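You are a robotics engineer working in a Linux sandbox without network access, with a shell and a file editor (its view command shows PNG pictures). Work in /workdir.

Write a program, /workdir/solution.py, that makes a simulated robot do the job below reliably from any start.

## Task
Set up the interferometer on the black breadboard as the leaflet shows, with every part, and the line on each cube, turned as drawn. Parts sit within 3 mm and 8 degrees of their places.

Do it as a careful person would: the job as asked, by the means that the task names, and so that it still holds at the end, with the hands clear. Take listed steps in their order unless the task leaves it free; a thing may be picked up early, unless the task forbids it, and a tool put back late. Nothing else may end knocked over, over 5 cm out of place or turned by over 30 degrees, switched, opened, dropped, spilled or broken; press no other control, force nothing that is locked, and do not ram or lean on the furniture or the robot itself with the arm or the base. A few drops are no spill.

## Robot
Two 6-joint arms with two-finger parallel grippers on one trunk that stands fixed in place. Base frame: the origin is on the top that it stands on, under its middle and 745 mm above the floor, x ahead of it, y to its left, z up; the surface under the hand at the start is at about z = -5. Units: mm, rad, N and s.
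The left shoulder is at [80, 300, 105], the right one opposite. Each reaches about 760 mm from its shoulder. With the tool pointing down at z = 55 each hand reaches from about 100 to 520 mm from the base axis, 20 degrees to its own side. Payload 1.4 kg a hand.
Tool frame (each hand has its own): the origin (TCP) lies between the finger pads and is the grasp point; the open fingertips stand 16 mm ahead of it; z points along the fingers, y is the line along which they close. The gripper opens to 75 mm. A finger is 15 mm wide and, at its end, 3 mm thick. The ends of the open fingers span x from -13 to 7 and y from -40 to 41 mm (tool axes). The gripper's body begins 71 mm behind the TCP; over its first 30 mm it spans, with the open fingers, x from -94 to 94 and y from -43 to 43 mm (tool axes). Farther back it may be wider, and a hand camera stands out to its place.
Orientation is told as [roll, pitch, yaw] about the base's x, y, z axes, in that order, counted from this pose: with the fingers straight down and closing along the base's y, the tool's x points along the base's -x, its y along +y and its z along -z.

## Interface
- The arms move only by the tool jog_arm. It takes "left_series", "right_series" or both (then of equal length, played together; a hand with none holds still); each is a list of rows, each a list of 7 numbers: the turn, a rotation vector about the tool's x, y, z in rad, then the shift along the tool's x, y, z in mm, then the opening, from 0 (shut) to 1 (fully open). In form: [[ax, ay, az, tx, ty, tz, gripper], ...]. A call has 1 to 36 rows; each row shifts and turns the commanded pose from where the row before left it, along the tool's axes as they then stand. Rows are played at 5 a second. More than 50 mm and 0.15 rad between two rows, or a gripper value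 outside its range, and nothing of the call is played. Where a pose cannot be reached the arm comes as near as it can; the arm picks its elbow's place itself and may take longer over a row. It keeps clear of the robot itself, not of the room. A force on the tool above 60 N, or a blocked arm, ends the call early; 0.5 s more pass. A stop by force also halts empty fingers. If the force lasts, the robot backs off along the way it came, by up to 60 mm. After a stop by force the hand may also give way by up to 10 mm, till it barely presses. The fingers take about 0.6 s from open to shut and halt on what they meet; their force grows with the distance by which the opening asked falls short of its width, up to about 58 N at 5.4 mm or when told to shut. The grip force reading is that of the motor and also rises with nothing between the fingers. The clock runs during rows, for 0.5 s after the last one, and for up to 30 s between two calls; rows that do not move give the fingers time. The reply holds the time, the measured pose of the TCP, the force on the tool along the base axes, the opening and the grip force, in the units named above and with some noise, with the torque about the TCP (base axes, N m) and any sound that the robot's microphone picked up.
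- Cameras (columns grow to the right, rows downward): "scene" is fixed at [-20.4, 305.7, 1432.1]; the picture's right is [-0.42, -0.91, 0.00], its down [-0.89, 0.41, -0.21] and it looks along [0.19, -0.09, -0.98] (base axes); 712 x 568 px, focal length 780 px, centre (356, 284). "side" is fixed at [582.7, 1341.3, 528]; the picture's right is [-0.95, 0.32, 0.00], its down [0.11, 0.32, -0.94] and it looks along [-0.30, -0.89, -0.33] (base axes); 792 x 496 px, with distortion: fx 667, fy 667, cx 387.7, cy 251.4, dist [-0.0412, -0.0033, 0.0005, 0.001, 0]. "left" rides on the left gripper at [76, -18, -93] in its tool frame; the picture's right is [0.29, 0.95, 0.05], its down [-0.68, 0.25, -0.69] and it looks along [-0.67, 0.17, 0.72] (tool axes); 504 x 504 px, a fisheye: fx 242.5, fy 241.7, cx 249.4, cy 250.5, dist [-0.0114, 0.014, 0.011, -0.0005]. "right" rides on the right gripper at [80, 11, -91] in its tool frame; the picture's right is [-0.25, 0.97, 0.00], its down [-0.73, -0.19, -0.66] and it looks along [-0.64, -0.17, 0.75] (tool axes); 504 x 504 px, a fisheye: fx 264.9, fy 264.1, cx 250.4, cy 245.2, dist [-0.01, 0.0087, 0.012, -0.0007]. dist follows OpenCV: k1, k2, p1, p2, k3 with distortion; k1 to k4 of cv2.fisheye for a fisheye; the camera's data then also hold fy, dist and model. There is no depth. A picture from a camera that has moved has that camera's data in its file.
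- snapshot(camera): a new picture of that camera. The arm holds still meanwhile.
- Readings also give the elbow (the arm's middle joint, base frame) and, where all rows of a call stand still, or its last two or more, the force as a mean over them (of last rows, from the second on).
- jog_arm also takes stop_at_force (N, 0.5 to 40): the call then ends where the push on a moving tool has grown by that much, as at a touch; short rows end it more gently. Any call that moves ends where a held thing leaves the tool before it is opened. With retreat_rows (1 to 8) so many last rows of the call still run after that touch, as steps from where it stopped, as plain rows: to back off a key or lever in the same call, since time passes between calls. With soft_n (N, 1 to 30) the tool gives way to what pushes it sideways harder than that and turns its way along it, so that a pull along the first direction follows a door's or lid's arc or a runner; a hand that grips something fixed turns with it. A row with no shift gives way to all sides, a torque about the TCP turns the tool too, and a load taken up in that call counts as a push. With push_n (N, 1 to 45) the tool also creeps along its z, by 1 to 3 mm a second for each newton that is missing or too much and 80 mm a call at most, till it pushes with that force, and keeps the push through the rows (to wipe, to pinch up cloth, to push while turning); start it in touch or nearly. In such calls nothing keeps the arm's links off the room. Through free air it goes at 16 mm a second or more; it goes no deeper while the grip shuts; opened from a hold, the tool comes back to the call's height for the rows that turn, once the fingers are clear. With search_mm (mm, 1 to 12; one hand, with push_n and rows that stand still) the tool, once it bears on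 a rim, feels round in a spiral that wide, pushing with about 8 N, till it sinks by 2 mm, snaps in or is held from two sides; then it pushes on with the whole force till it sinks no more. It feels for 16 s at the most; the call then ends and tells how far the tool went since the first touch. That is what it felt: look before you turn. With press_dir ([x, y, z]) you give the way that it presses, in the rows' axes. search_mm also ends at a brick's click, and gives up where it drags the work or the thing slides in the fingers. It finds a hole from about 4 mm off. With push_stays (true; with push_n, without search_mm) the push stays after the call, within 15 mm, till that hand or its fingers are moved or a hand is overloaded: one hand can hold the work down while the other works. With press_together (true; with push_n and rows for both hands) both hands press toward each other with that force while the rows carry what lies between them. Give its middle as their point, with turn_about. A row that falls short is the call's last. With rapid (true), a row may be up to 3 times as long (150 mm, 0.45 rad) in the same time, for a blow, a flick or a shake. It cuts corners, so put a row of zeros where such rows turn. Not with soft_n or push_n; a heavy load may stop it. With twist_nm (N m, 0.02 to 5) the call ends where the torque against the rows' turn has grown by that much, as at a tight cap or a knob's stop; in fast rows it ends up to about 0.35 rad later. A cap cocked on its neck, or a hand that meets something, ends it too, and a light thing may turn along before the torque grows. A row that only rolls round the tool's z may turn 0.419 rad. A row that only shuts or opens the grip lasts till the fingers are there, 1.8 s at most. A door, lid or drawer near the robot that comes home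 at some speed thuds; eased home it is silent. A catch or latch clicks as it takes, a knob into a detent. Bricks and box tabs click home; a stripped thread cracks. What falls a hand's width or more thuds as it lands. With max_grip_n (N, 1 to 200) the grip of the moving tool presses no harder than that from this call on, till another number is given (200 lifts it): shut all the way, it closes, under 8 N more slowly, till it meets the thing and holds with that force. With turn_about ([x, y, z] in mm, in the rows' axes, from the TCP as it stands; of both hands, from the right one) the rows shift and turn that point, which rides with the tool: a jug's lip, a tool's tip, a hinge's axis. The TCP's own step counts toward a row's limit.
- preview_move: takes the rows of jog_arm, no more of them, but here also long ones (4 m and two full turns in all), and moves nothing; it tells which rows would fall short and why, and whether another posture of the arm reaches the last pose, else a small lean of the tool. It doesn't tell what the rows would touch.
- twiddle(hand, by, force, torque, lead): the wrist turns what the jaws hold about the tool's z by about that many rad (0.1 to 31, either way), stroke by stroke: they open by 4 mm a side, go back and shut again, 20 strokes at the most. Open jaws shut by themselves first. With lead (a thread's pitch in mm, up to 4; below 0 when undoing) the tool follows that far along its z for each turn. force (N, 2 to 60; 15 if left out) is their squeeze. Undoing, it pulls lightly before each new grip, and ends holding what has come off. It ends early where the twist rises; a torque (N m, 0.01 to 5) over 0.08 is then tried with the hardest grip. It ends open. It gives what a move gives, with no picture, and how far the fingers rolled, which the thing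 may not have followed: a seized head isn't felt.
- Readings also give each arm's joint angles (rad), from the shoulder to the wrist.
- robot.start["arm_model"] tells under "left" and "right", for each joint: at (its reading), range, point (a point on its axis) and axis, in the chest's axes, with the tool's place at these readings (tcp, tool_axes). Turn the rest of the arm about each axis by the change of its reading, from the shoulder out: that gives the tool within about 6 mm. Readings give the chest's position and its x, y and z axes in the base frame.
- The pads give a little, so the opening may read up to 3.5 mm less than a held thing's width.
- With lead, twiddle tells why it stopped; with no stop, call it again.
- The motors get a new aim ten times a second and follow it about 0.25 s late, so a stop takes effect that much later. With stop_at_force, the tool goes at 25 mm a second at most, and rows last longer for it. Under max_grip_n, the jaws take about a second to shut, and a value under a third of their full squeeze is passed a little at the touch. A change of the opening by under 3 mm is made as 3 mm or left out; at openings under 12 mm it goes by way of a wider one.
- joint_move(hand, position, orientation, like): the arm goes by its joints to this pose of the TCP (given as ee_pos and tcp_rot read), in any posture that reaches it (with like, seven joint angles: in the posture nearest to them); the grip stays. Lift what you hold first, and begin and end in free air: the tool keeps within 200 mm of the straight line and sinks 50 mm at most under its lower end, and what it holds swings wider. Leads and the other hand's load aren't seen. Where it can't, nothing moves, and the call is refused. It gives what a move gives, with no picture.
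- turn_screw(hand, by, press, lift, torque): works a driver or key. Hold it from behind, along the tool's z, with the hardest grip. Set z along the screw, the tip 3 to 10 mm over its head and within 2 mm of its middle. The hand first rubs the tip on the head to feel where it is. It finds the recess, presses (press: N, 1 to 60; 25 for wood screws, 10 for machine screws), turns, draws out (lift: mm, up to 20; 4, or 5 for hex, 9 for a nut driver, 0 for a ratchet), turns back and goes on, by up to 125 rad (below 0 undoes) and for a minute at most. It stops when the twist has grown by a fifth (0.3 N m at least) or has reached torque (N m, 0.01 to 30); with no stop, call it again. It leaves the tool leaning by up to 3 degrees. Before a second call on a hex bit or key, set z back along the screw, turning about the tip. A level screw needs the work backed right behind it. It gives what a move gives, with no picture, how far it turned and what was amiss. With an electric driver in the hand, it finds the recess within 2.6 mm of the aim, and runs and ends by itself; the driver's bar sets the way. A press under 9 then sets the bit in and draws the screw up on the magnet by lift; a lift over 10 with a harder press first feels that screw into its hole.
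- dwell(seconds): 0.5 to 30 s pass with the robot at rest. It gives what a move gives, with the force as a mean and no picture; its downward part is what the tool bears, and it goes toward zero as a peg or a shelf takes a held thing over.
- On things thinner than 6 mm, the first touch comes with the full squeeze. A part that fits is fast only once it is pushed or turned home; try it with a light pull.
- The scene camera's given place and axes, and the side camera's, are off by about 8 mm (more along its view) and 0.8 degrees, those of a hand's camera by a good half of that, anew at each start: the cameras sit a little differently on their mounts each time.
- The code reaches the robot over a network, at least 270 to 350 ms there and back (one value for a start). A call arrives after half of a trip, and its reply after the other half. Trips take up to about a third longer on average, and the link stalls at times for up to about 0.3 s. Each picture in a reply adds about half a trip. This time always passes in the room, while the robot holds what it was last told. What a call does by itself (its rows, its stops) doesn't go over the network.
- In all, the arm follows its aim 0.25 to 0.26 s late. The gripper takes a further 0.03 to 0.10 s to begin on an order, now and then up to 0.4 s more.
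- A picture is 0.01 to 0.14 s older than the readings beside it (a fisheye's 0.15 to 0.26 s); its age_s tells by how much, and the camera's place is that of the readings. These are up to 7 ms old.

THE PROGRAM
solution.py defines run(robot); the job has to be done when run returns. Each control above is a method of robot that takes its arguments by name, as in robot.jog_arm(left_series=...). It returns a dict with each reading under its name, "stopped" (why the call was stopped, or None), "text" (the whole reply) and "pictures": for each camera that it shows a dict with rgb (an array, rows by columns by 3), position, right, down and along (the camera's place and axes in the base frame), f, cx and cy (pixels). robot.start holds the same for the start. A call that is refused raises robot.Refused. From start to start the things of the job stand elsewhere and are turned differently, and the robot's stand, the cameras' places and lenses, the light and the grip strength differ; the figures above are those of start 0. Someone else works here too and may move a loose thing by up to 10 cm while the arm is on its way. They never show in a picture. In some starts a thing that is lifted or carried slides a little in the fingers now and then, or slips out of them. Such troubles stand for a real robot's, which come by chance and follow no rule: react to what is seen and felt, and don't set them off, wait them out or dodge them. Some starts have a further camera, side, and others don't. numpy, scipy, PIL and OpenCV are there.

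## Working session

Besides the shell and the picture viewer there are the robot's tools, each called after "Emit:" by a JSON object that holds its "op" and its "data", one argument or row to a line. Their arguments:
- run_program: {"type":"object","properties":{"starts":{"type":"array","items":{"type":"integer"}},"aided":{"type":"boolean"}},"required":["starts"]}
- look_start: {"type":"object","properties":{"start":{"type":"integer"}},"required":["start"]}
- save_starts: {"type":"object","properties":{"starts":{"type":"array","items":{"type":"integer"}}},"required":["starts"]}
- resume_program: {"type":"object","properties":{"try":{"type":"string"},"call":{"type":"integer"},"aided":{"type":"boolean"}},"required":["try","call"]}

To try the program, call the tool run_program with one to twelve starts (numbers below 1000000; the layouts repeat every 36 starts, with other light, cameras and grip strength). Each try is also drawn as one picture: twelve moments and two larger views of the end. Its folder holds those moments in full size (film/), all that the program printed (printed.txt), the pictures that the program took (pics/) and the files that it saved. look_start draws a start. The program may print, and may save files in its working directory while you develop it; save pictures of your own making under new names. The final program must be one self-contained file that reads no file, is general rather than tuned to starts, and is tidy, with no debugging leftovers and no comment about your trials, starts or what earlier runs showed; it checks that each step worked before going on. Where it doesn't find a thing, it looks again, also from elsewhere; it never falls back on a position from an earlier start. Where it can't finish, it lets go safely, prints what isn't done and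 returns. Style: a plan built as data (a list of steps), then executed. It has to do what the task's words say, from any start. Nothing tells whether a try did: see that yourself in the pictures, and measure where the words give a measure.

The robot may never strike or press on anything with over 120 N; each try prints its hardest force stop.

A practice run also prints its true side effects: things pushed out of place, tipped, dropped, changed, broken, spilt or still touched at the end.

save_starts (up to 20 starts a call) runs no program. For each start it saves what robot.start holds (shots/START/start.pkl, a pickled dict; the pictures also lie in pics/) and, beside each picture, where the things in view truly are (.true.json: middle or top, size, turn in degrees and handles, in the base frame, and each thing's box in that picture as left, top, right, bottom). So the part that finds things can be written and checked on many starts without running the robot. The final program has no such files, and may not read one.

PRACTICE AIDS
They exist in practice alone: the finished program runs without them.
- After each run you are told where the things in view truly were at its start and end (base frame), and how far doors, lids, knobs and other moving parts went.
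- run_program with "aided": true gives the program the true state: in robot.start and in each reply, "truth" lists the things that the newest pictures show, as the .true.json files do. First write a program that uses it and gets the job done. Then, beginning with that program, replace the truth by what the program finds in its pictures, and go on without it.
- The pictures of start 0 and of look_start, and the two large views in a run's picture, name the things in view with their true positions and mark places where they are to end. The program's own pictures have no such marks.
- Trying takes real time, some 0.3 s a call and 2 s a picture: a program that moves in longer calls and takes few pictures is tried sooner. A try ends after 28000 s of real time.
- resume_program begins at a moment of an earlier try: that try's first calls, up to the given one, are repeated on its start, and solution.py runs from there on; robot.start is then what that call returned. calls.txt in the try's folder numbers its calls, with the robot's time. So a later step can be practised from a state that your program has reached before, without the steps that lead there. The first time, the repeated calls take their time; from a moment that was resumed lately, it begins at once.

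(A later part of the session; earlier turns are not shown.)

```bash
cd /workdir; cat src/h_arm.py src/j_route.py src/b_shapes_kit.py
```

```text
# ---------------------------------------------------------------- arms

class Trouble(Exception):
    """Something didn't go as planned."""


class NoWay(Trouble):
    """A move was given up before it began."""


class Lost(Trouble):
    """A part is no longer where it was believed to be."""


def effort(poses):
    """For each step along a series of poses, the share of one row's limit that it takes."""
    steps = nudge_of(inv(poses[:-1]) @ poses[1:])
    return np.maximum(norm(steps[:, :3], axis=1) / 0.145, norm(steps[:, 3:], axis=1) / 48)


def between(knots, at):
    """Linear interpolation between the rows of knots, at fractional row numbers."""
    return np.stack([np.interp(at, np.arange(len(knots)), column) for column in np.transpose(knots)], -1)


def eased(knots, pace=0.85):
    """A path through joint angles that starts and ends gently."""
    fine = between(knots, np.linspace(0, len(knots) - 1, 12 * len(knots) - 11))
    spent = np.r_[0, np.cumsum(effort(forward(fine)) + 1e-9)]
    count = int(spent[-1] / pace) + 3
    speed = np.minimum(np.minimum(np.arange(count), np.arange(count)[::-1]) + 1, 3)
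    return between(fine, np.interp(np.cumsum(speed) / speed.sum() * spent[-1], spent, np.arange(len(fine))))


class Arm:
    """One arm: moves it along joint paths, allowing for friction, and takes its pictures."""

    def __init__(self, robot, hand):
        self.robot, self.hand = robot, hand
        self.side = 1 if hand == "left" else -1
        self.foot = shift(60, 300 * self.side, 105)
        mount = inv(self.read_pose(robot.start)) @ camera_pose(robot.start["pictures"][hand])
        self.model = ArmModel(self.foot[:3, 3], mount)
        self.rest = np.array([95 * self.side, -14, -10, 72, 0, 0]) * DEG
        self.command = self.motors = self.read_motors(robot.start)
        self.slack, self.lead = np.zeros(6), np.zeros(6)
        self.asked_opening = self.opening = robot.start[hand + "_opening"]
        self.load = np.zeros((0, 3))
        self.first_view = self.view(robot.start["pictures"][hand])

    def read_pose(self, reply):
        turn = Rotation.from_euler("xyz", reply[self.hand + "_tcp_rot"]).as_rotvec()
        return pose(turn, reply[self.hand + "_ee_pos"]) @ POINT_DOWN

    def read_motors(self, reply):
        """The motor angles that best suit both the joint readings and the pose reading."""
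        j = reply[self.hand + "_joint angles"]
        q = np.array([-self.side * j[0], j[1], j[3] - np.pi / 2, j[4],
                      self.side * (j[5] - np.pi / 2), -self.side * j[6]])
        trials = forward(q + 0.04 * DEG * np.vstack([np.zeros(6), np.eye(6)]))
        gaps = nudge_of(inv(self.read_pose(reply)) @ self.foot @ trials) / np.repeat([0.06 * DEG, 0.3], 3)
        J = gaps[1:] - gaps[0]
        return q - 0.04 * DEG * np.linalg.solve(J @ J.T + np.eye(6), J @ gaps[0])

    @property
    def angles(self):
        return self.motors + self.slack

    @property
    def tool(self):
        return self.model.tool(self.angles)

    def rows(self, commands):
        """The series that takes the commanded pose through these joint angles, at the asked opening."""
        poses = forward(np.array([self.command, *commands]))
        grip = float(np.clip(self.asked_opening / FULL_OPENING, 0, 1))
        return {self.hand + "_series": [[*map(float, step), grip] for step in nudge_of(inv(poses[:-1]) @ poses[1:])]}

    def play(self, commands, **options):
        """Command these joint angles, one to a row; returns why the call ended early, if it did."""
        reply = self.robot.jog_arm(**self.rows(commands), **options)
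        motors = self.read_motors(reply)
        self.slack = np.clip(self.slack - (motors - self.motors), -PLAY, PLAY)
        self.motors, self.opening = motors, reply[self.hand + "_opening"]
        ended = reply["stopped"] or ("out of reach" if "out of reach" in reply["text"] else None)
        self.command = motors if ended else commands[-1]
        return ended

    def can_follow(self, path):
        """Whether the robot finds this path clear of itself."""
        rows = self.rows(path[::-(len(path) // 36 + 1)][::-1])
        return "would fall short" not in self.robot.preview_move(**rows)["text"]

    def follow(self, path):
        """Go through these joint angles, with the command leading each moving joint by its friction."""
        steps = np.diff([self.angles, *path], axis=0)
        limit = (DRAG + PLAY) * (np.abs(steps).sum(0) > LEAST_TURN)
        commands, self.lead = [self.command], self.command - self.angles
        for q, step in zip(path, steps):
            self.lead = np.clip(self.lead + 2 * limit * step / LEAST_TURN, -limit, limit)
            pieces = int(1.05 * effort(forward(np.array([commands[-1], q + self.lead])))[0]) + 1
            commands += list(np.linspace(commands[-1], q + self.lead, pieces + 1)[1:])
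        commands = np.array(commands[1:] + commands[-1:])
        for chunk in np.array_split(commands, -(-len(commands) // 36)):
            ended = self.play(chunk)
            if ended:
                raise Trouble(f"the {self.hand} arm was stopped: {ended}")

    def trim(self, share):
        """In free air, what remains between command and reading is an offset to allow for."""
        self.command = self.command + share * (self.angles + self.lead - self.command)

    def glide(self, T, stride=5):
        """Move the tool straight to T, by so many mm a row."""
        self.follow(self.straight(self.tool, T, stride))

    def straight(self, start, end, stride):
        way = nudge_of(inv(start) @ end)
        count = int(max(norm(way[3:]), 150 * norm(way[:3])) / stride) + 1
        path = self.model.angles(start @ nudge(np.outer(np.arange(1, count + 1) / count, way)))
        if joint_room(path).min() < -0.03:
            raise NoWay(f"the {self.hand} arm can't go straight there")
        return path

    def bringing(self, point, target):
        """The tool pose that brings a point of the tool to the target without turning the wrist sideways."""
        now, then = apply(inv(self.model.base), [apply(self.tool, point), target])
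        swing = spin(EZ, np.arctan2(then[1], then[0]) - np.arctan2(now[1], now[0]))
        T = self.model.base @ swing @ inv(self.model.base) @ self.tool
        return pose(at=target - apply(T, point)) @ T

    def come_down(self, point, target, within):
        """Lower a point of the tool to the target, again and again until it arrives near enough."""
        for attempt in range(8):
            T = self.bringing(point, target)
            above = shift(z=9) @ T
            self.follow([*self.straight(self.tool, above, 5), *self.straight(above, T, 2)])
            self.trim(0.7)
            if norm((apply(self.tool, point) - target)[:2]) < within + 0.06 * attempt:
                return

    def relax(self):
        """Stop pressing on whatever the tool touches."""
        self.play(np.linspace(self.command, self.motors, 4)[1:])

    def set_opening(self, opening, **options):
        self.asked_opening = min(opening, FULL_OPENING)
        self.play([self.command] * 3, **options)

    def risk(self, room, q, points=None):
        """The room's price for these joint angles; points in the tool frame stand for the hand."""
        if points is None:
            points = np.vstack([hand_points(max(self.opening, self.asked_opening), self.model.mount), self.load])
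        return room.risk(np.concatenate([apply(self.model.tool(q), points),
                                         apply(self.model.base, forearm_points(q))], -2))

    def raised(self, q, height):
        """Joint angles with the tool higher up, leaning outward no more than that takes."""
        T = self.model.tool(q)
        across = apply(spin(EZ, q[0]), EY)
        ways = self.model.angles(shift(z=height) @ about(T[:3, 3], spin(across, -np.arange(0, 50, 4) * DEG)) @ T)
        fit = joint_room(ways) > min(0.04, joint_room(q) - 1e-3)
        if fit.any():
            return ways[fit.argmax()]
        return q - np.eye(6)[1] * height / max(norm((T - self.foot)[:2, 3]), 300)

    def way_price(self, room, knots):
        steps = effort(self.model.tool(knots))
        path = between(knots, np.concatenate([i + spaced(0, 1, 0.4 / (n + 0.1)) for i, n in enumerate(steps)]))
        tools = self.model.tool(path)
        low = apply(tools, np.vstack([16 * EZ, self.load]))[1:, :, 2].min(1) < room.table + PART_HEIGHT + 10
        risk = self.risk(room, path)[1:] + Room.BLOCKED * (joint_room(path[1:]) < 0)
        return ((1 + 3 * risk) @ effort(tools) + 0.15 * low @ norm(np.diff(tools[:, :2, 3], axis=0), axis=1)
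                + Room.BLOCKED * (risk.max() >= Room.BLOCKED))

    def travel(self, room, goal, onward=()):
        """Go to the joint angles by the least risky way over the obstacles, if it can go onward from there."""
        rises, falls = ([self.raised(q, height) for height in (0, 30, 60, 100, 140, 190)] for q in (self.angles, goal))
        for swing, bend in ((0.5, 0.5), (0.4, 1), (0.6, 0), (0, 1), (1, 0)):
            share = np.array([swing] + [bend] * 5)
            ways = [np.array(rises[:up + 1] + [rises[up] + share * (falls[down] - rises[up])] + falls[down::-1])
                    for up, down in itertools.product(range(6), repeat=2)]
            prices = [self.way_price(room, knots) for knots in ways]
            path = eased(ways[np.argmin(prices)])
            if min(prices) < Room.BLOCKED and self.can_follow([*path, *onward]):
                self.follow(path)
                self.trim(0.5)
                return
        raise NoWay(f"the {self.hand} arm has no clear way")

    @cached_property
    def viewpoints(self):
        """Many joint angles that hold the hand above the parts, looking down or ahead."""
        swing, radius, height, turn, lean, aside = np.random.default_rng(0).uniform(
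            (-2.3, 80, 25, -1.7, -0.9, -0.5), (2.3, 560, 130, 1.7, 0.2, 0.5), (14000, 6)).T
        q = backward(spin(EZ, swing) @ shift(radius, 0, PART_HEIGHT + height - self.foot[2, 3])
                     @ spin(EY, lean) @ spin(EX, aside) @ spin(EZ, turn) @ POINT_DOWN)
        return q[joint_room(q) > 0.05]

    def would_see(self, q, points):
        """For each of these joint angles: which points the camera would show, and their offsets from it."""
        cameras = np.float32(self.model.tool(q) @ self.model.mount)
        offsets = np.float32(points) - cameras[:, None, :3, 3]
        pixels = self.first_view.lens.project(offsets @ cameras[:, :3, :3])
        return sample(cv2.erode(self.first_view.valid, np.ones((49, 49))), pixels) > 0.9, offsets

    def view(self, picture, holding=False):
        """The picture with the hand masked out, unless it is of a part between the fingers."""
        hulls = [] if holding else hand_hulls(self.opening)
        return View(picture, self.tool @ self.model.mount, [apply(inv(self.model.mount), hull) for hull in hulls])

    def look(self, holding=False):
        return self.view(self.robot.snapshot(camera=self.hand)["pictures"][self.hand], holding)


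# ---------------------------------------------------------------- choosing grips and ways

# The gap between each open finger and a part, its straight lift, and how high it waits over a berth's rim.
FINGER_GAP, LIFT, HOVER = 8, 42, 14
# A place to put a part: its pose there, how deep it sinks in, and the price of all that must follow.
Berth = namedtuple("Berth", "pose depth price")
# An arm with its tool's pose in a part's frame, the part's width there, and the price of the whole way.
Grip = namedtuple("Grip", "arm tool width price")


def grips_of(kind, size):
    """Tool poses in a part's frame, with the part's width and a price for each."""
    tools, widths, prices = [], [], []
    for pinch in kind.pinches:
        yaw, lean, back = (grid((0, 180), range(-90, 91, 6), (2, 8, 13)) * (DEG, DEG, 1)).T
        tools.append(upright(size * np.array(pinch.centre), yaw + (pinch.axis == "x") * np.pi / 2)
                     @ POINT_DOWN @ spin(EY, lean) @ shift(z=-back))
        widths.append(np.full(len(yaw), size * pinch.width))
        prices.append(pinch.price + (lean + 0.2) ** 2 + 3 * np.maximum(lean, 0) + (back / 8) ** 5)
    return [np.concatenate(column) for column in (tools, widths, prices)]


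def reach_prices(arm, room, tools, widths, lifts):
    """The price of having the opened hand at these tool poses and lifting it; infinite if it can't."""
    q = arm.model.angles(tools)
    spare = np.minimum(joint_room(q), joint_room(arm.model.angles(shift(z=lifts) @ tools)))
    prices = np.full(spare.shape, np.inf)
    for width in np.unique(widths):
        hand = hand_points(width + 2 * FINGER_GAP, arm.model.mount)
        chosen = np.flatnonzero((spare > 0.03) & (widths == width))
        for batch in (chosen[i:i + 2000] for i in range(0, len(chosen), 2000)):
            prices.flat[batch] = arm.risk(room, q.reshape(-1, 6)[batch], hand) + 0.1 / spare.flat[batch]
    return np.where(prices < Room.BLOCKED, prices, np.inf)


class Route:
    """The cheapest ways of a part to its seat: straight, or by berths where it is gripped anew."""

    def __init__(self, bench, part, seat):
        self.bench, self.part, self.arms, self.room = bench, part, bench.arms, bench.room(without=part)
        self.tools, self.widths, self.prices = grips_of(part.kind, bench.size)
        self.taking = np.array([reach_prices(arm, self.room, part.pose @ self.tools, self.widths, LIFT)
                                for arm in self.arms])
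        self.seats = [seat._replace(pose=seat.pose @ spin(EZ, yaw)) for yaw in np.arange(0, 6.28, part.kind.period)]
        self.weigh(self.seats)
        if np.min(self.taking + self.held) > np.min(self.taking + self.prices) + 5:
            self.allow_detours()

    def allow_detours(self):
        self.weigh(self.seats + [berth._replace(pose=berth.pose @ turn) for turn in standing_turns(self.part.kind, 30)
                                 for berth in self.bench.free_berths(self.part, self.room)])

    def weigh(self, berths):
        """Price the rest of the way from each of these berths, and from each arm's hold by each grip."""
        poses, depths, prices = (np.array(column) for column in zip(*berths))
        reach = np.array([reach_prices(arm, self.room, poses[:, None] @ self.tools, self.widths, depths[:, None] + HOVER)
                          for arm in self.arms])
        self.berths, self.onward = berths, np.where(prices > 0, np.inf, 0)
        for _ in range(4):
            self.held = self.prices + np.min(reach + self.onward[:, None], 1)
            self.onward = np.where(prices > 0, prices + np.min(reach + self.held[:, None], (0, 2)), 0)

    def best_grips(self):
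        """The grips for the part where it is now: the cheapest first, and no two nearly alike."""
        prices, grips = self.taking + self.held, []
        while prices.min() < np.inf:
            arm, best = np.unravel_index(prices.argmin(), prices.shape)
            grips.append(Grip(self.arms[arm], self.tools[best], self.widths[best], prices.min()))
            prices[arm, max(best - 8, 0):best + 9] = np.inf
        return grips

    def best_berths(self, arm, tool, width):
        """The berths for the part as the arm holds it, the cheapest first."""
        poses, depths, _ = (np.array(column) for column in zip(*self.berths))
        prices = np.minimum(self.onward, 500) + reach_prices(arm, self.room, poses @ tool, width, depths + HOVER)
        return [self.berths[i] for i in np.argsort(prices) if prices[i] < np.inf]


# The kit at nominal size. Each part's origin is under its foot and its x is its optical axis.
POST_RADIUS = 6.0


def post(top):
    return pillar((0, top), POST_RADIUS, "steel", detail=3)


SHAPES = {
    "laser": Shape(post(52), box(21.1, 25.2, (51.4, 84.6), "black"), barrel((-26.5, 20.5), 8.4, "red"),
                   barrel((20.5, 28.5), 6, "brass"), box((-8, 5), 4, (84.6, 85), "yellow")),
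    "lens": Shape(post(53), barrel((-5, 5), 17.6, "blue"), barrel((-5, 5), 11.7, None)),
    "mirror": Shape(post(53), box((-5.6, 2.5), 35, (52.5, 87.5), "black"),
                    box((4.7, 9.1), 34.8, (52.6, 87.4), "black"), barrel((9.1, 11.1), 12.6, "steel"),
                    barrel((-16.5, -5.6), 4.5, "brass", 11, 81), barrel((-16.5, -5.6), 4.5, "brass", -11, 59)),
    "trap": Shape(post(58), barrel((-14.6, 10.7), 14, "black"), barrel((10.7, 17), 14.3, "yellow"),
                  barrel((9, 17), 7.8, None)),
    "platform": Shape(post(52), box(34.4, 34.4, (51.2, 57.3), "alloy"),
                      box(34.4, 34.4, (57.3, 63), "alloy"), box(27, 27, (57.3, 63), None)),
    "plate holder": Shape(post(47), box(14.6, 44.6, (46.2, 50), "green"),
                          box(14.6, 44.6, (50, 60.9), "green"), box(7, 37.2, (50, 60.9), None)),
    "screen": Shape(post(45), box(12, 21.4, (44.4, 51.4), "black"), box(4, 47.8, (50.4, 93.7), "card")),
    "cube": Shape(box(24.9, 24.9, (0, 25.3), "glass"), box(24.6, 24.6, (25.3, 25.5), "white"),
                  box(29.5, 3.2, (25.5, 25.7), "ink", EZ * 45 * DEG), gap=2.8),
    "plate": Shape(box(5.8, 35.4, (0, 45.8), "orange"), barrel((-2.9, 2.9), 9.5, None, z=20)),
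}

# A way to grip a part: along which of its axes, how wide it is there, where, and how unwelcome that is.
Pinch = namedtuple("Pinch", "axis width centre price")
# A patch of paint that gives a part away: its centre and radius, and how near it comes to the part's axis.
Mark = namedtuple("Mark", "paint centre radius reach")
# A kind of part; it looks the same after a turn by its period.
Kind = namedtuple("Kind", "name shape period count mark pinches")
KINDS = {name: Kind(name, SHAPES[name], period * DEG, count, Mark(*mark), [Pinch(*pinch) for pinch in pinches])
         for name, period, count, mark, *pinches in [
    ("laser", 360, 1, ("red", (-5, 0, 70), 20, 18), ("y", 26, (0, 0, 70), 0), ("x", 56, (1, 0, 70), 4)),
    ("lens", 180, 1, ("blue", (0, 0, 70), 17, 14), ("x", 10, (0, 0, 76), 0), ("y", 36, (0, 0, 70), 1)),
    ("mirror", 360, 2, ("black", (0, 0, 71), 17, 9), ("y", 36, (1, 0, 72), 0), ("x", 28, (-2.7, 4, 76), 14)),
    ("trap", 360, 1, ("yellow", (14, 0, 70), 13, 17), ("y", 28, (0, 0, 70), 0), ("x", 32, (1, 0, 70), 0.5)),
    ("platform", 90, 2, ("alloy", (0, 0, 58), 17, 8), ("y", 35, (0, 0, 57), 0), ("x", 35, (0, 0, 57), 0)),
    ("plate holder", 180, 1, ("green", (0, 0, 54), 17, 6), ("x", 15, (0, 0, 54), 0), ("y", 45, (0, 0, 54), 1)),
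    ("screen", 180, 1, ("card", (0, 0, 73), 20, 5), ("x", 4, (0, 0, 72), 0), ("y", 48, (0, 0, 72), 14)),
    ("cube", 180, 2, ("alloy", (0, 0, 25), 10, 5), ("y", 25, (0, 0, 18), 0), ("x", 25, (0, 0, 18), 0)),
    ("plate", 180, 1, ("orange", (0, 0, 24), 19, 11), ("x", 6, (0, 0, 37), 0), ("y", 36, (0, 0, 35), 2)),
]}
```

```bash
cd /workdir; for s in 0 3 7 21; do echo "--- $s"; grep -E '==|MISS|!!|cpu' runs/016_start$s/log.txt | awk '{ if ($2=="MISS") {m++} else { if (m) print "   MISS x" m; m=0; print substr($0,1,130)} }' ; done
```

```text
--- 0
153 == platform right 2.80 33.49 -30.00 56.28 [500.0 -151.7 -0.5]
161 !! Setback: the platform isn't where it was expected.
272 == platform right 3.44 33.49 -30.00 61.47 [285.4 -136.3 -0.5]
287 !! While carrying the platform: the right arm can't go straight there.
307 == platform left 1.54 33.49 -12.00 62.37 [322.4 16.3 15.1]
338 == platform left 5.45 33.49 -18.00 56.45 [257.2 394.5 -0.5]
344 !! Setback: the platform isn't where it was expected.
398 == platform right 15.64 33.49 -30.00 61.47 [239.6 -90.6 -31.7]
406 !! Setback: the platform isn't where it was expected.
513 !! Setback: no hand can get at a platform.
513 == plate holder left 2.53 14.35 -30.00 58.60 [491.8 46.1 -0.5]
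   MISS x15
767 == plate holder left 2.08 14.35 -24.00 58.98 [322.4 17.4 14.6]
795 == trap left 3.75 30.62 -30.00 73.91 [452.1 194.9 -0.5]
820 == mirror left 2.52 34.45 -0.00 70.90 [169.5 177.9 -1.1]
845 == screen left 1.20 3.83 -24.00 70.73 [387.2 420.7 3.3]
871 == mirror right 5.82 34.45 -18.00 76.51 [305.4 -189.7 -1.1]
900 == mirror left 0.81 34.45 -12.00 70.86 [244.0 82.8 15.1]
928 == lens left 1.68 9.57 -18.00 74.63 [469.9 130.5 -0.5]
956 == laser left 3.03 24.88 -18.00 68.89 [266.3 533.8 -0.5]
   MISS x4
1043 !! Setback: no hand can get at a platform.
1043 !! Setback: no hand can get at a platform.
1043 !! Setback: no hand can get at a platform.
1043 !! Setback: no hand can get at a platform.
1043 == plate left 2.36 5.74 -42.00 36.89 [472.9 304.3 4.3]
   MISS x11
1215 !! Setback: there is no place to put the plate.
1253 == plate holder left 3.00 14.35 -18.00 59.28 [331.3 136.2 14.6]
   MISS x11
1432 == plate holder left 1.98 14.35 -18.00 59.28 [142.7 -14.5 -0.4]
   MISS x1
1475 !! Setback: no hand can get at a plate.
1475 == cube right 16.34 23.92 -30.00 24.15 [487.2 -20.4 -0.5]
   MISS x1
1507 !! While carrying the cube: the right arm can't go straight there.
1523 == cube left 11.43 23.92 -30.00 24.15 [107.1 77.5 -0.2]
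   MISS x11
1729 == cube left 11.04 23.92 -30.00 24.15 [116.4 -63.2 -1.0]
1755 == cube left 11.04 23.92 -30.00 24.15 [116.3 -63.5 -0.9]
   MISS x11
1957 == cube left 11.30 23.92 -30.00 24.15 [116.6 -63.8 -0.9]
1981 == cube left 11.04 23.92 -30.00 24.15 [116.2 -63.3 -0.9]
2005 == cube left 11.04 23.92 -30.00 24.15 [115.9 -63.7 -0.7]
2029 !! Setback: no hand can get at a plate.
2029 !! Setback: no hand can get at a plate.
2029 !! Setback: no hand can get at a plate.
2029 !! Setback: no hand can get at a plate.
2029 !! Setback: no hand can get at a plate.
2061 !! Not done: the platform at (100, 12.5), the plate at (37.5, 12.5), the cube at (100, 12.5), the cube at (-25, -75).
2061 cpu 420.43 MB 1112.18
--- 3
152 == platform right 1.66 36.99 -24.00 62.06 [162.9 -54.5 -0.6]
   MISS x3
225 == platform right 3.06 36.99 -30.00 61.97 [262.5 -485.5 -0.6]
239 !! Setback: the platform has slipped out of the fingers.
340 !! Setback: no hand can get at a platform.
340 == plate holder right 2.29 15.85 -12.00 59.02 [67.6 -69.9 -0.6]
347 == plate holder right 3.50 15.85 6.00 65.02 [67.6 -69.9 -0.6]
   MISS x9
507 == trap left 4.79 33.82 -24.00 75.80 [380.7 214.9 -0.6]
538 == trap right 0.39 29.59 -24.00 75.80 [204.5 -13.5 16.4]
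   MISS x1
580 == mirror right 1.09 38.04 -18.00 77.99 [472.5 -405.2 -0.6]
   MISS x2
636 == screen right 1.01 4.23 -30.00 77.82 [305.4 89.4 3.6]
   MISS x2
691 == mirror right 1.70 38.04 -12.00 78.04 [409.9 -148.5 -0.6]
723 == mirror right 1.14 38.04 -6.00 78.08 [214.8 -277.1 16.1]
746 !! Setback: no hand can get at a lens.
746 == laser left 5.56 27.48 -24.00 81.28 [415.9 -8.2 -0.6]
776 == laser right 0.50 27.48 -24.00 75.80 [204.1 -13.3 16.2]
   MISS x1
821 !! Setback: no hand can get at a platform.
821 !! Setback: no hand can get at a lens.
821 !! Setback: no hand can get at a platform.
821 !! Setback: no hand can get at a lens.
821 !! Setback: no hand can get at a platform.
821 !! Setback: no hand can get at a lens.
821 !! Setback: no hand can get at a platform.
821 !! Setback: no hand can get at a lens.
821 !! Setback: no hand can get at a platform.
821 !! Setback: no hand can get at a lens.
821 !! Setback: no hand can get at a lens.
821 == plate right 6.52 6.34 -6.00 47.06 [449.9 -211.9 4.7]
   MISS x11
1008 == plate right 1.34 6.34 -6.00 41.09 [73.9 107.1 -0.8]
   MISS x3
1081 !! While carrying the plate: the right arm was stopped: stopped in row 7 (right hand): the force on the tool passed its limit
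1100 !! Setback: the plate isn't where it was expected.
1132 !! Giving up: the right arm was stopped: out of reach.
1132 !! Not done: the platform at (100, 12.5), the lens at (-87.5, -75), the plate at (37.5, 12.5), the cube at (100, 12.5), the c
1132 cpu 280.34 MB 1120.95
--- 7
147 == platform left 3.31 33.94 -18.00 62.88 [287.0 -124.8 -1.4]
148 == platform right 3.51 33.94 -42.00 56.75 [287.0 -124.8 -1.4]
148 !! Setback: the left arm has no clear way.
148 == platform left 2.10 33.94 -42.00 56.75 [287.0 -124.8 -1.4]
148 == platform left 2.57 33.94 -24.00 62.58 [287.0 -124.8 -1.4]
149 == platform right 2.60 33.94 -30.00 62.20 [287.0 -124.8 -1.4]
149 !! Setback: the left arm has no clear way.
149 == plate holder left 2.61 14.54 -30.00 59.29 [148.6 -141.1 -1.4]
151 == plate holder left 3.72 14.54 -12.00 60.18 [148.6 -141.1 -1.4]
153 == plate holder left 4.22 14.54 -0.00 60.36 [148.6 -141.1 -1.4]
154 == plate holder left 5.76 43.63 -30.00 59.29 [148.6 -141.1 -1.4]
154 == plate holder left 6.81 43.63 -12.00 60.18 [148.6 -141.1 -1.4]
154 == plate holder left 7.09 43.63 -48.00 53.70 [148.6 -141.1 -1.4]
154 !! Setback: no hand can get at a plate holder.
154 == trap left 2.83 31.03 -36.00 74.35 [535.2 497.2 -1.4]
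154 == trap left 6.23 31.03 -54.00 69.05 [535.2 497.2 -1.4]
154 !! Setback: no hand can get at a trap.
154 == mirror left 1.17 34.91 -36.00 71.43 [437.6 432.3 -1.4]
154 == mirror left 1.30 34.91 -18.00 71.71 [437.6 432.3 -1.4]
154 == mirror left 2.09 34.91 -54.00 70.99 [437.6 432.3 -1.4]
154 == mirror left 4.40 34.91 -0.00 77.81 [42.5 439.9 -1.4]
183 == screen left 1.41 3.88 -24.00 71.64 [335.8 504.0 2.5]
210 == mirror left 1.84 34.91 -12.00 71.77 [437.6 432.3 -1.4]
239 == lens left 2.21 9.70 -12.00 75.65 [381.0 36.3 -1.4]
264 == laser left 3.06 25.21 -0.00 69.87 [109.5 59.6 -1.4]
   MISS x1
305 == platform left 3.31 33.94 -18.00 62.88 [287.0 -124.8 -1.4]
332 !! Setback: no hand can get at a platform.
332 == plate holder left 3.03 14.54 -24.00 59.67 [148.6 -141.1 -1.4]
   MISS x1
376 == trap left 3.09 31.03 -30.00 74.80 [535.2 497.2 -1.4]
404 !! Setback: no hand can get at a platform.
404 !! Setback: no hand can get at a platform.
404 !! Setback: no hand can get at a platform.
404 !! Setback: no hand can get at a platform.
404 !! Setback: no hand can get at a platform.
404 == plate left 3.45 5.82 -30.00 42.80 [387.0 -108.8 3.5]
   MISS x6
520 == plate left 1.85 5.82 -24.00 37.70 [316.3 198.7 59.1]
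   MISS x11
733 == plate left 1.10 5.82 -18.00 37.78 [113.7 -67.4 -1.2]
   MISS x11
976 !! Setback: the plate isn't where it was expected.
1027 == plate holder left 2.83 14.54 -18.00 59.97 [312.9 198.7 10.2]
1055 !! Setback: no hand can get at a plate.
1055 == cube left 6.57 24.24 -24.00 24.76 [141.8 117.2 -1.4]
1080 == cube left 5.70 24.24 -24.00 24.76 [142.6 -159.3 -1.5]
1104 == cube left 5.70 24.24 -24.00 24.76 [141.2 -159.4 -1.5]
1128 == cube left 5.70 24.24 -24.00 24.76 [141.4 -159.7 -1.3]
1151 == cube left 5.70 24.24 -24.00 24.76 [141.4 -159.7 -1.5]
1176 == cube left 5.70 24.24 -24.00 24.76 [142.5 -161.2 -1.1]
   MISS x11
1347 == cube left 5.70 24.24 -24.00 24.76 [141.0 -159.1 -1.4]
   MISS x11
1519 !! Setback: no hand can get at a plate.
1519 !! Setback: no hand can get at a plate.
1519 !! Setback: no hand can get at a plate.
1559 !! Not done: the platform at (100, 12.5), the plate at (37.5, 12.5), the cube at (100, 12.5), the cube at (-25, -75).
1559 cpu 231.31 MB 991.31
--- 21
164 == trap left 2.29 26.49 -24.00 73.53 [379.1 94.0 1.1]
196 == lens left 2.69 9.46 6.00 73.89 [144.8 201.8 1.1]
221 == laser left 5.56 24.60 -6.00 74.18 [243.6 341.5 1.1]
247 == platform right 2.23 33.11 -24.00 55.75 [68.7 100.3 1.1]
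279 == platform right 4.54 33.11 -12.00 55.88 [301.9 -168.4 1.1]
308 == plate holder left 3.65 14.19 -36.00 57.56 [222.6 535.8 1.1]
   MISS x8
478 == mirror right 2.98 34.06 -36.00 74.59 [271.0 -253.7 1.1]
507 == screen left 1.69 3.78 -12.00 70.07 [259.2 428.9 4.9]
534 == mirror right 4.25 34.06 -6.00 70.10 [332.9 -280.9 1.1]
560 == plate left 5.70 5.68 -24.00 42.31 [386.4 254.9 5.8]
   MISS x11
772 == plate left 1.18 5.68 -12.00 36.96 [117.4 -104.9 1.0]
   MISS x11
979 == plate left 1.18 5.68 -12.00 36.96 [118.7 -104.2 1.2]
   MISS x11
1180 == plate left 1.19 5.68 -12.00 36.96 [118.9 -106.6 1.0]
   MISS x11
1376 == plate left 1.18 5.68 -12.00 36.96 [117.4 -105.8 1.1]
   MISS x11
1571 == plate left 1.18 5.68 -12.00 36.96 [120.0 -104.1 1.1]
   MISS x11
1758 == plate left 1.18 5.68 -12.00 36.96 [117.2 -103.8 1.1]
   MISS x11
1988 == cube right 17.54 23.65 6.00 19.02 [351.8 -174.9 1.1]
2000 !! Setback: there is no place to put the cube.
2041 == plate holder left 3.07 42.57 -30.00 52.82 [281.0 120.1 16.1]
   MISS x11
2235 !! While carrying the plate holder: the left arm can't go straight there.
2238 !! While carrying the plate holder: the left arm can't go straight there.
2238 !! While carrying the plate holder: the left arm has no clear way.
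2254 == plate holder left 2.36 42.57 -24.00 52.91 [90.4 93.7 0.8]
   MISS x1
2293 == cube right 9.55 23.65 -30.00 23.96 [353.2 -179.2 0.8]
2321 == cube right 9.52 23.65 -30.00 23.96 [413.4 -152.0 0.8]
   MISS x4
2415 == cube left 16.20 23.65 -18.00 29.39 [283.0 59.7 67.1]
   MISS x3
2496 == cube left 15.81 23.65 -54.00 18.20 [289.7 60.9 67.1]
2506 !! Setback: the fingers didn't close on the cube.
2541 == screen left 1.16 3.78 -18.00 70.02 [290.1 2.5 16.2]
   MISS x1
2583 == cube left 10.93 23.65 -60.00 21.03 [287.6 60.9 69.8]
   MISS x1
2615 !! While carrying the cube: the left arm was stopped: stopped in row 3 (left hand): the force on the tool passed its limit at
2618 !! Setback: there is no place to put the cube.
2721 == platform left 3.24 33.11 -30.00 55.66 [285.6 61.1 15.7]
2745 == mirror right 0.45 34.06 -18.00 70.02 [203.4 55.2 16.4]
   MISS x2
2803 == cube right 15.16 23.65 -36.00 23.50 [83.5 -15.6 1.1]
2818 !! While carrying the cube: the right arm can't go straight there.
2837 !! While carrying the cube: the right arm was stopped: stopped in row 12 (right hand): the force on the tool passed its limit
2840 !! Setback: there is no place to put the cube.
2947 == trap left 1.12 26.49 -6.00 68.21 [344.8 64.7 16.3]
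2973 == platform left 3.38 33.11 -24.00 55.75 [286.0 61.5 16.0]
2996 !! Setback: no hand can get at a cube.
3105 !! Setback: no hand can get at a cube.
3217 !! Setback: no hand can get at a cube.
3330 !! Setback: no hand can get at a cube.
3442 !! Setback: no hand can get at a cube.
3549 !! Setback: no hand can get at a cube.
3668 !! Setback: no hand can get at a cube.
3890 !! Not done: the plate at (37.5, 12.5), the cube at (100, 12.5), the cube at (-25, -75).
3890 cpu 1526.68 MB 1826.48
```

```bash
cd /workdir; awk '$1>=153 && $1<=165 || $1>=338 && $1<=346' runs/016_start0/log.txt | cut -c1-170; echo; awk '$1>=513 && $1<=640' runs/016_start0/log.txt | cut -c1-170; cat dev.py; cat recorder.py
```

```text
153 admit trap 0.74 [452.6 193.9 39.8] 0.00 0.00
153 admit lens 0.65 [469.9 130.5 41.4] 0.00 0.00
153 admit mirror 0.64 [167.2 179.0 41.4] 0.00 0.00
153 admit plate holder 0.61 [491.8 46.1 28.6] 0.00 0.00
153 admit cube 0.57 [80.4 -156.7 11.7] 0.00 0.00
153 admit laser 0.55 [266.2 534.8 40.1] 0.00 0.00
153 admit cube 0.54 [487.2 -20.4 11.7] 0.00 0.00
153 admit plate 0.53 [472.9 304.3 26.2] 0.00 0.00
153 admit platform 0.52 [285.4 -136.3 29.6] 0.00 0.00
153 admit screen 0.46 [387.2 420.7 48.2] 0.00 0.00
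153 admit mirror 0.40 [307.4 -189.0 41.4] 0.00 0.00
153 admit platform 0.39 [500.0 -151.7 29.6] 0.00 0.00
153 admit trap 0.25 [266.3 534.9 39.8] 0.00 1.00
153 == platform right 2.80 33.49 -30.00 56.28 [500.0 -151.7 -0.5]
158 look 0.01 [0.0 0.0 -2.3 -1.1 -6.7 0.0]
161 !! Setback: the platform isn't where it was expected.
338 look 0.63 [0.0 0.0 -0.8 -0.7 -0.1 0.4]
338 == platform left 5.45 33.49 -18.00 56.45 [257.2 394.5 -0.5]
341 look 0.08 [0.0 0.0 -2.8 4.0 -4.2 0.1]
344 !! Setback: the platform isn't where it was expected.

513 admit platform 0.30 [255.5 202.2 41.1] 0.00 1.00
513 admit platform 0.30 [193.6 -416.5 48.5] 173.67 0.00
513 !! Setback: no hand can get at a platform.
513 == plate holder left 2.53 14.35 -30.00 58.60 [491.8 46.1 -0.5]
516 look 0.58 [0.0 0.0 0.6 1.0 -0.5 -0.3]
518 closed -0.65 [-0.4 -0.3 0.1 -0.4 0.5 0.1]
520 held [2.1 4.9] [0.3 -0.0 -1.2 -0.2 0.1 2.3] [0.5 -1.5 -1.8]
520 berth 0.00 32.54
523 held [4.8 6.0] [1.5 10.9 -3.1 0.2 1.0 3.8] [-9.8 -1.0 -3.2]
529 held [4.6 5.5] [-1.8 -11.2 2.2 -0.2 -0.5 -0.8] [12.0 0.7 3.4]
531 over [-0.1 -0.2 1.5] [0.3 0.5 -0.1]
532 lower 25.54 [-0.6 0.9 29.7]
532 MISS
535 held [5.2 5.3] [-0.2 0.1 0.1 0.4 -0.2 -0.6] [-0.7 0.1 0.3]
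541 held [5.2 5.2] [0.1 0.1 0.1 0.3 -0.1 -0.4] [-0.5 -0.0 0.2]
545 over [-0.1 0.3 2.2] [0.5 0.0 -0.9]
546 lower 25.54 [0.7 -0.1 30.1]
546 MISS
549 held [2.0 5.6] [0.7 10.1 -4.0 1.5 1.6 7.9] [-8.3 0.0 -7.6]
555 held [4.4 4.8] [-0.2 -1.0 -1.1 0.7 0.2 0.4] [0.9 -0.3 -0.6]
558 over [0.1 0.2 2.4] [0.4 0.5 -0.0]
559 lower 25.54 [0.1 0.4 26.1]
560 lower -3.00 [1.6 1.3 22.5]
560 MISS
563 held [3.5 4.8] [-1.5 -7.4 3.7 -2.9 -0.9 3.5] [13.5 0.4 1.6]
569 held [4.6 4.7] [-0.1 0.1 -0.2 0.1 -0.1 -0.2] [-0.4 0.0 0.1]
573 over [0.2 -0.5 3.1] [0.1 -0.2 -0.3]
574 lower 25.54 [0.9 0.4 26.9]
575 lower -3.00 [4.3 -1.5 24.2]
575 MISS
578 held [2.9 4.8] [-0.1 6.1 -2.5 -1.3 0.5 -1.5] [-7.4 0.4 0.5]
584 held [4.5 4.8] [0.8 -0.2 -0.8 1.8 0.3 -2.7] [-3.0 -0.5 1.0]
589 over [0.3 0.0 3.6] [0.1 0.2 0.0]
590 lower 25.54 [0.8 -0.4 28.0]
591 lower -3.00 [3.9 -1.0 15.2]
591 MISS
594 held [4.3 4.8] [-0.8 -1.6 0.5 -0.3 -0.4 -0.6] [1.8 0.4 1.1]
600 held [4.6 4.6] [-0.1 0.5 0.3 -0.8 0.1 1.9] [1.3 0.1 -1.1]
608 over [0.2 -0.3 3.3] [0.2 0.2 0.2]
609 lower 25.54 [-0.3 0.2 27.8]
610 lower -3.00 [9.5 -6.0 26.7]
610 MISS
613 held [4.6 5.0] [-0.1 1.1 -0.1 -1.4 0.2 1.4] [0.8 0.1 -0.5]
619 held [4.9 4.8] [0.0 0.2 -0.0 -0.4 0.1 1.0] [0.6 -0.0 -0.6]
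624 over [-0.4 0.1 2.2] [0.3 0.0 0.3]
625 lower 25.54 [-0.1 -0.1 26.9]
626 lower -3.00 [17.7 -9.0 26.4]
626 MISS
631 held [4.1 4.6] [0.9 3.5 0.9 0.5 -0.6 -0.4] [-5.1 -0.2 -0.9]
637 held [4.1 5.1] [-0.7 -3.2 -0.4 -1.2 0.6 1.0] [5.5 0.3 1.0]
from lib import *
import cam,tab,pickle,time
np.set_printoptions(precision=2,suppress=True,linewidth=190)
def rpose(r,h): return pose(Rotation.from_euler('xyz',r[h+'_tcp_rot']).as_rotvec(),r[h+'_ee_pos'])@POINT_DOWN
FOOT={'left':[60,300,105],'right':[60,-300,105]}
def mk(run):
    st=pickle.load(open(f'runs/{run}/log.pkl','rb'))[0][2]
    return {h:ArmModel(FOOT[h],inv(rpose(st,h))@camera_pose(st['pictures'][h])) for h in FOOT}
def picq(M,p): return backward(inv(pose(at=FOOT[p['name']]))@camera_pose(p)@inv(M[p['name']].given_mount))
NAME={'diode laser':'laser','expander lens':'lens','steering mirror':'mirror','beam trap':'trap','cube platform':'platform','phase plate holder':'plate holder','fringe screen':'screen','beam splitter cube':'cube','phase plate':'plate'}
def wviews(st):
    V,B,s,E,MT=pickle.load(open(f'w{st}.pkl','rb'))
    return [View(p,T,[apply(inv(MT[p['name']]),h) for h in hand_hulls(75)] if p['name']!='scene' else ()) for p,T in V],B,s
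def overlay(v,shape,s,T,n=300,w=None,txt='',others=()):
    c=apply(T,shape.middle*s);w=w or 2.3*shape.radius
    z=unit(c-v.T[:3,3]);x=unit(np.cross(z,EZ));y=np.cross(z,x);g=(np.arange(n)-n/2+.5)*w/n
    im=sample(v.rgb,v.project(c+g[None,:,None]*x+g[:,None,None]*y),cv2.INTER_CUBIC).copy()
    for (sh,TT),col in zip([(shape,T),*others],[(255,0,255),(0,255,255),(255,255,0)]*9):
      P=visible_features(sh,s,TT,v)[0];P=P[v.shows(P)]-v.T[:3,3];P=P/(P@z)[:,None]*norm(c-v.T[:3,3])
      for p in P: cv2.circle(im,(int((p@x*n/w+n/2-.5)*8),int((p@y*n/w+n/2-.5)*8)),7,col,-1,cv2.LINE_AA,3)
    return cam.label(im,txt)
class Still:
    Refused=Exception
    def __init__(s,st): s.start=pickle.load(open(f'shots/{st}/start.pkl','rb'))
    def snapshot(s,camera): return s.start
class Replay:
    class Refused(Exception): pass
    def __init__(s,run):
        s.log=pickle.load(open(f'/workdir/runs/{run}/log.pkl','rb'));s.start=s.log[0][2];s.i=0
    def __getattr__(s,n):
        if n.startswith('__'): raise AttributeError(n)
        def f(**k):
            s.i+=1;m,kk,r=s.log[s.i];assert m==n,(s.i,m,n);return r
        return f
class Fake:
    """kinematic stand-in: no friction, pictures of the start"""
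    Refused=Exception
    def __init__(s,st):
        s.start=pickle.load(open(f'shots/{st}/start.pkl','rb'));s.T={h:rpose(s.start,h) for h in FOOT};s.n=0;s.rows=0
    def snapshot(s,camera): return s.start
    def jog_arm(s,**k):
        r={'stopped':None,'text':''};s.n+=1
        for h in FOOT:
            for row in k.get(h+'_series',[]):
                assert norm(row[:3])<=.15 and norm(row[3:6])<=50;s.T[h]=s.T[h]@nudge(np.array(row[:6]));r[h+'_opening']=row[6]*75.5;s.rows+=1
            T=s.T[h];q=backward(inv(pose(at=FOOT[h]))@T);g=1 if h=='left' else -1
            r[h+'_ee_pos']=T[:3,3];r[h+'_tcp_rot']=Rotation.from_matrix((T@POINT_DOWN)[:3,:3]).as_euler('xyz');r[h+'_joint angles']=[-g*q[0],q[1],0,q[2]+np.pi/2,q[3],g*q[4]+np.pi/2,-g*q[5]]
        return r
import pickle
class Rec:
    def __init__(s,robot):
        s.r=robot;s.start=robot.start;s.Refused=robot.Refused;s.log=[('start',{},robot.start)]
    def __getattr__(s,n):
        def f(**k):
            r=getattr(s.r,n)(**k);s.log.append((n,k,r));return r
        return f
    def save(s): pickle.dump(s.log,open('log.pkl','wb'))
```

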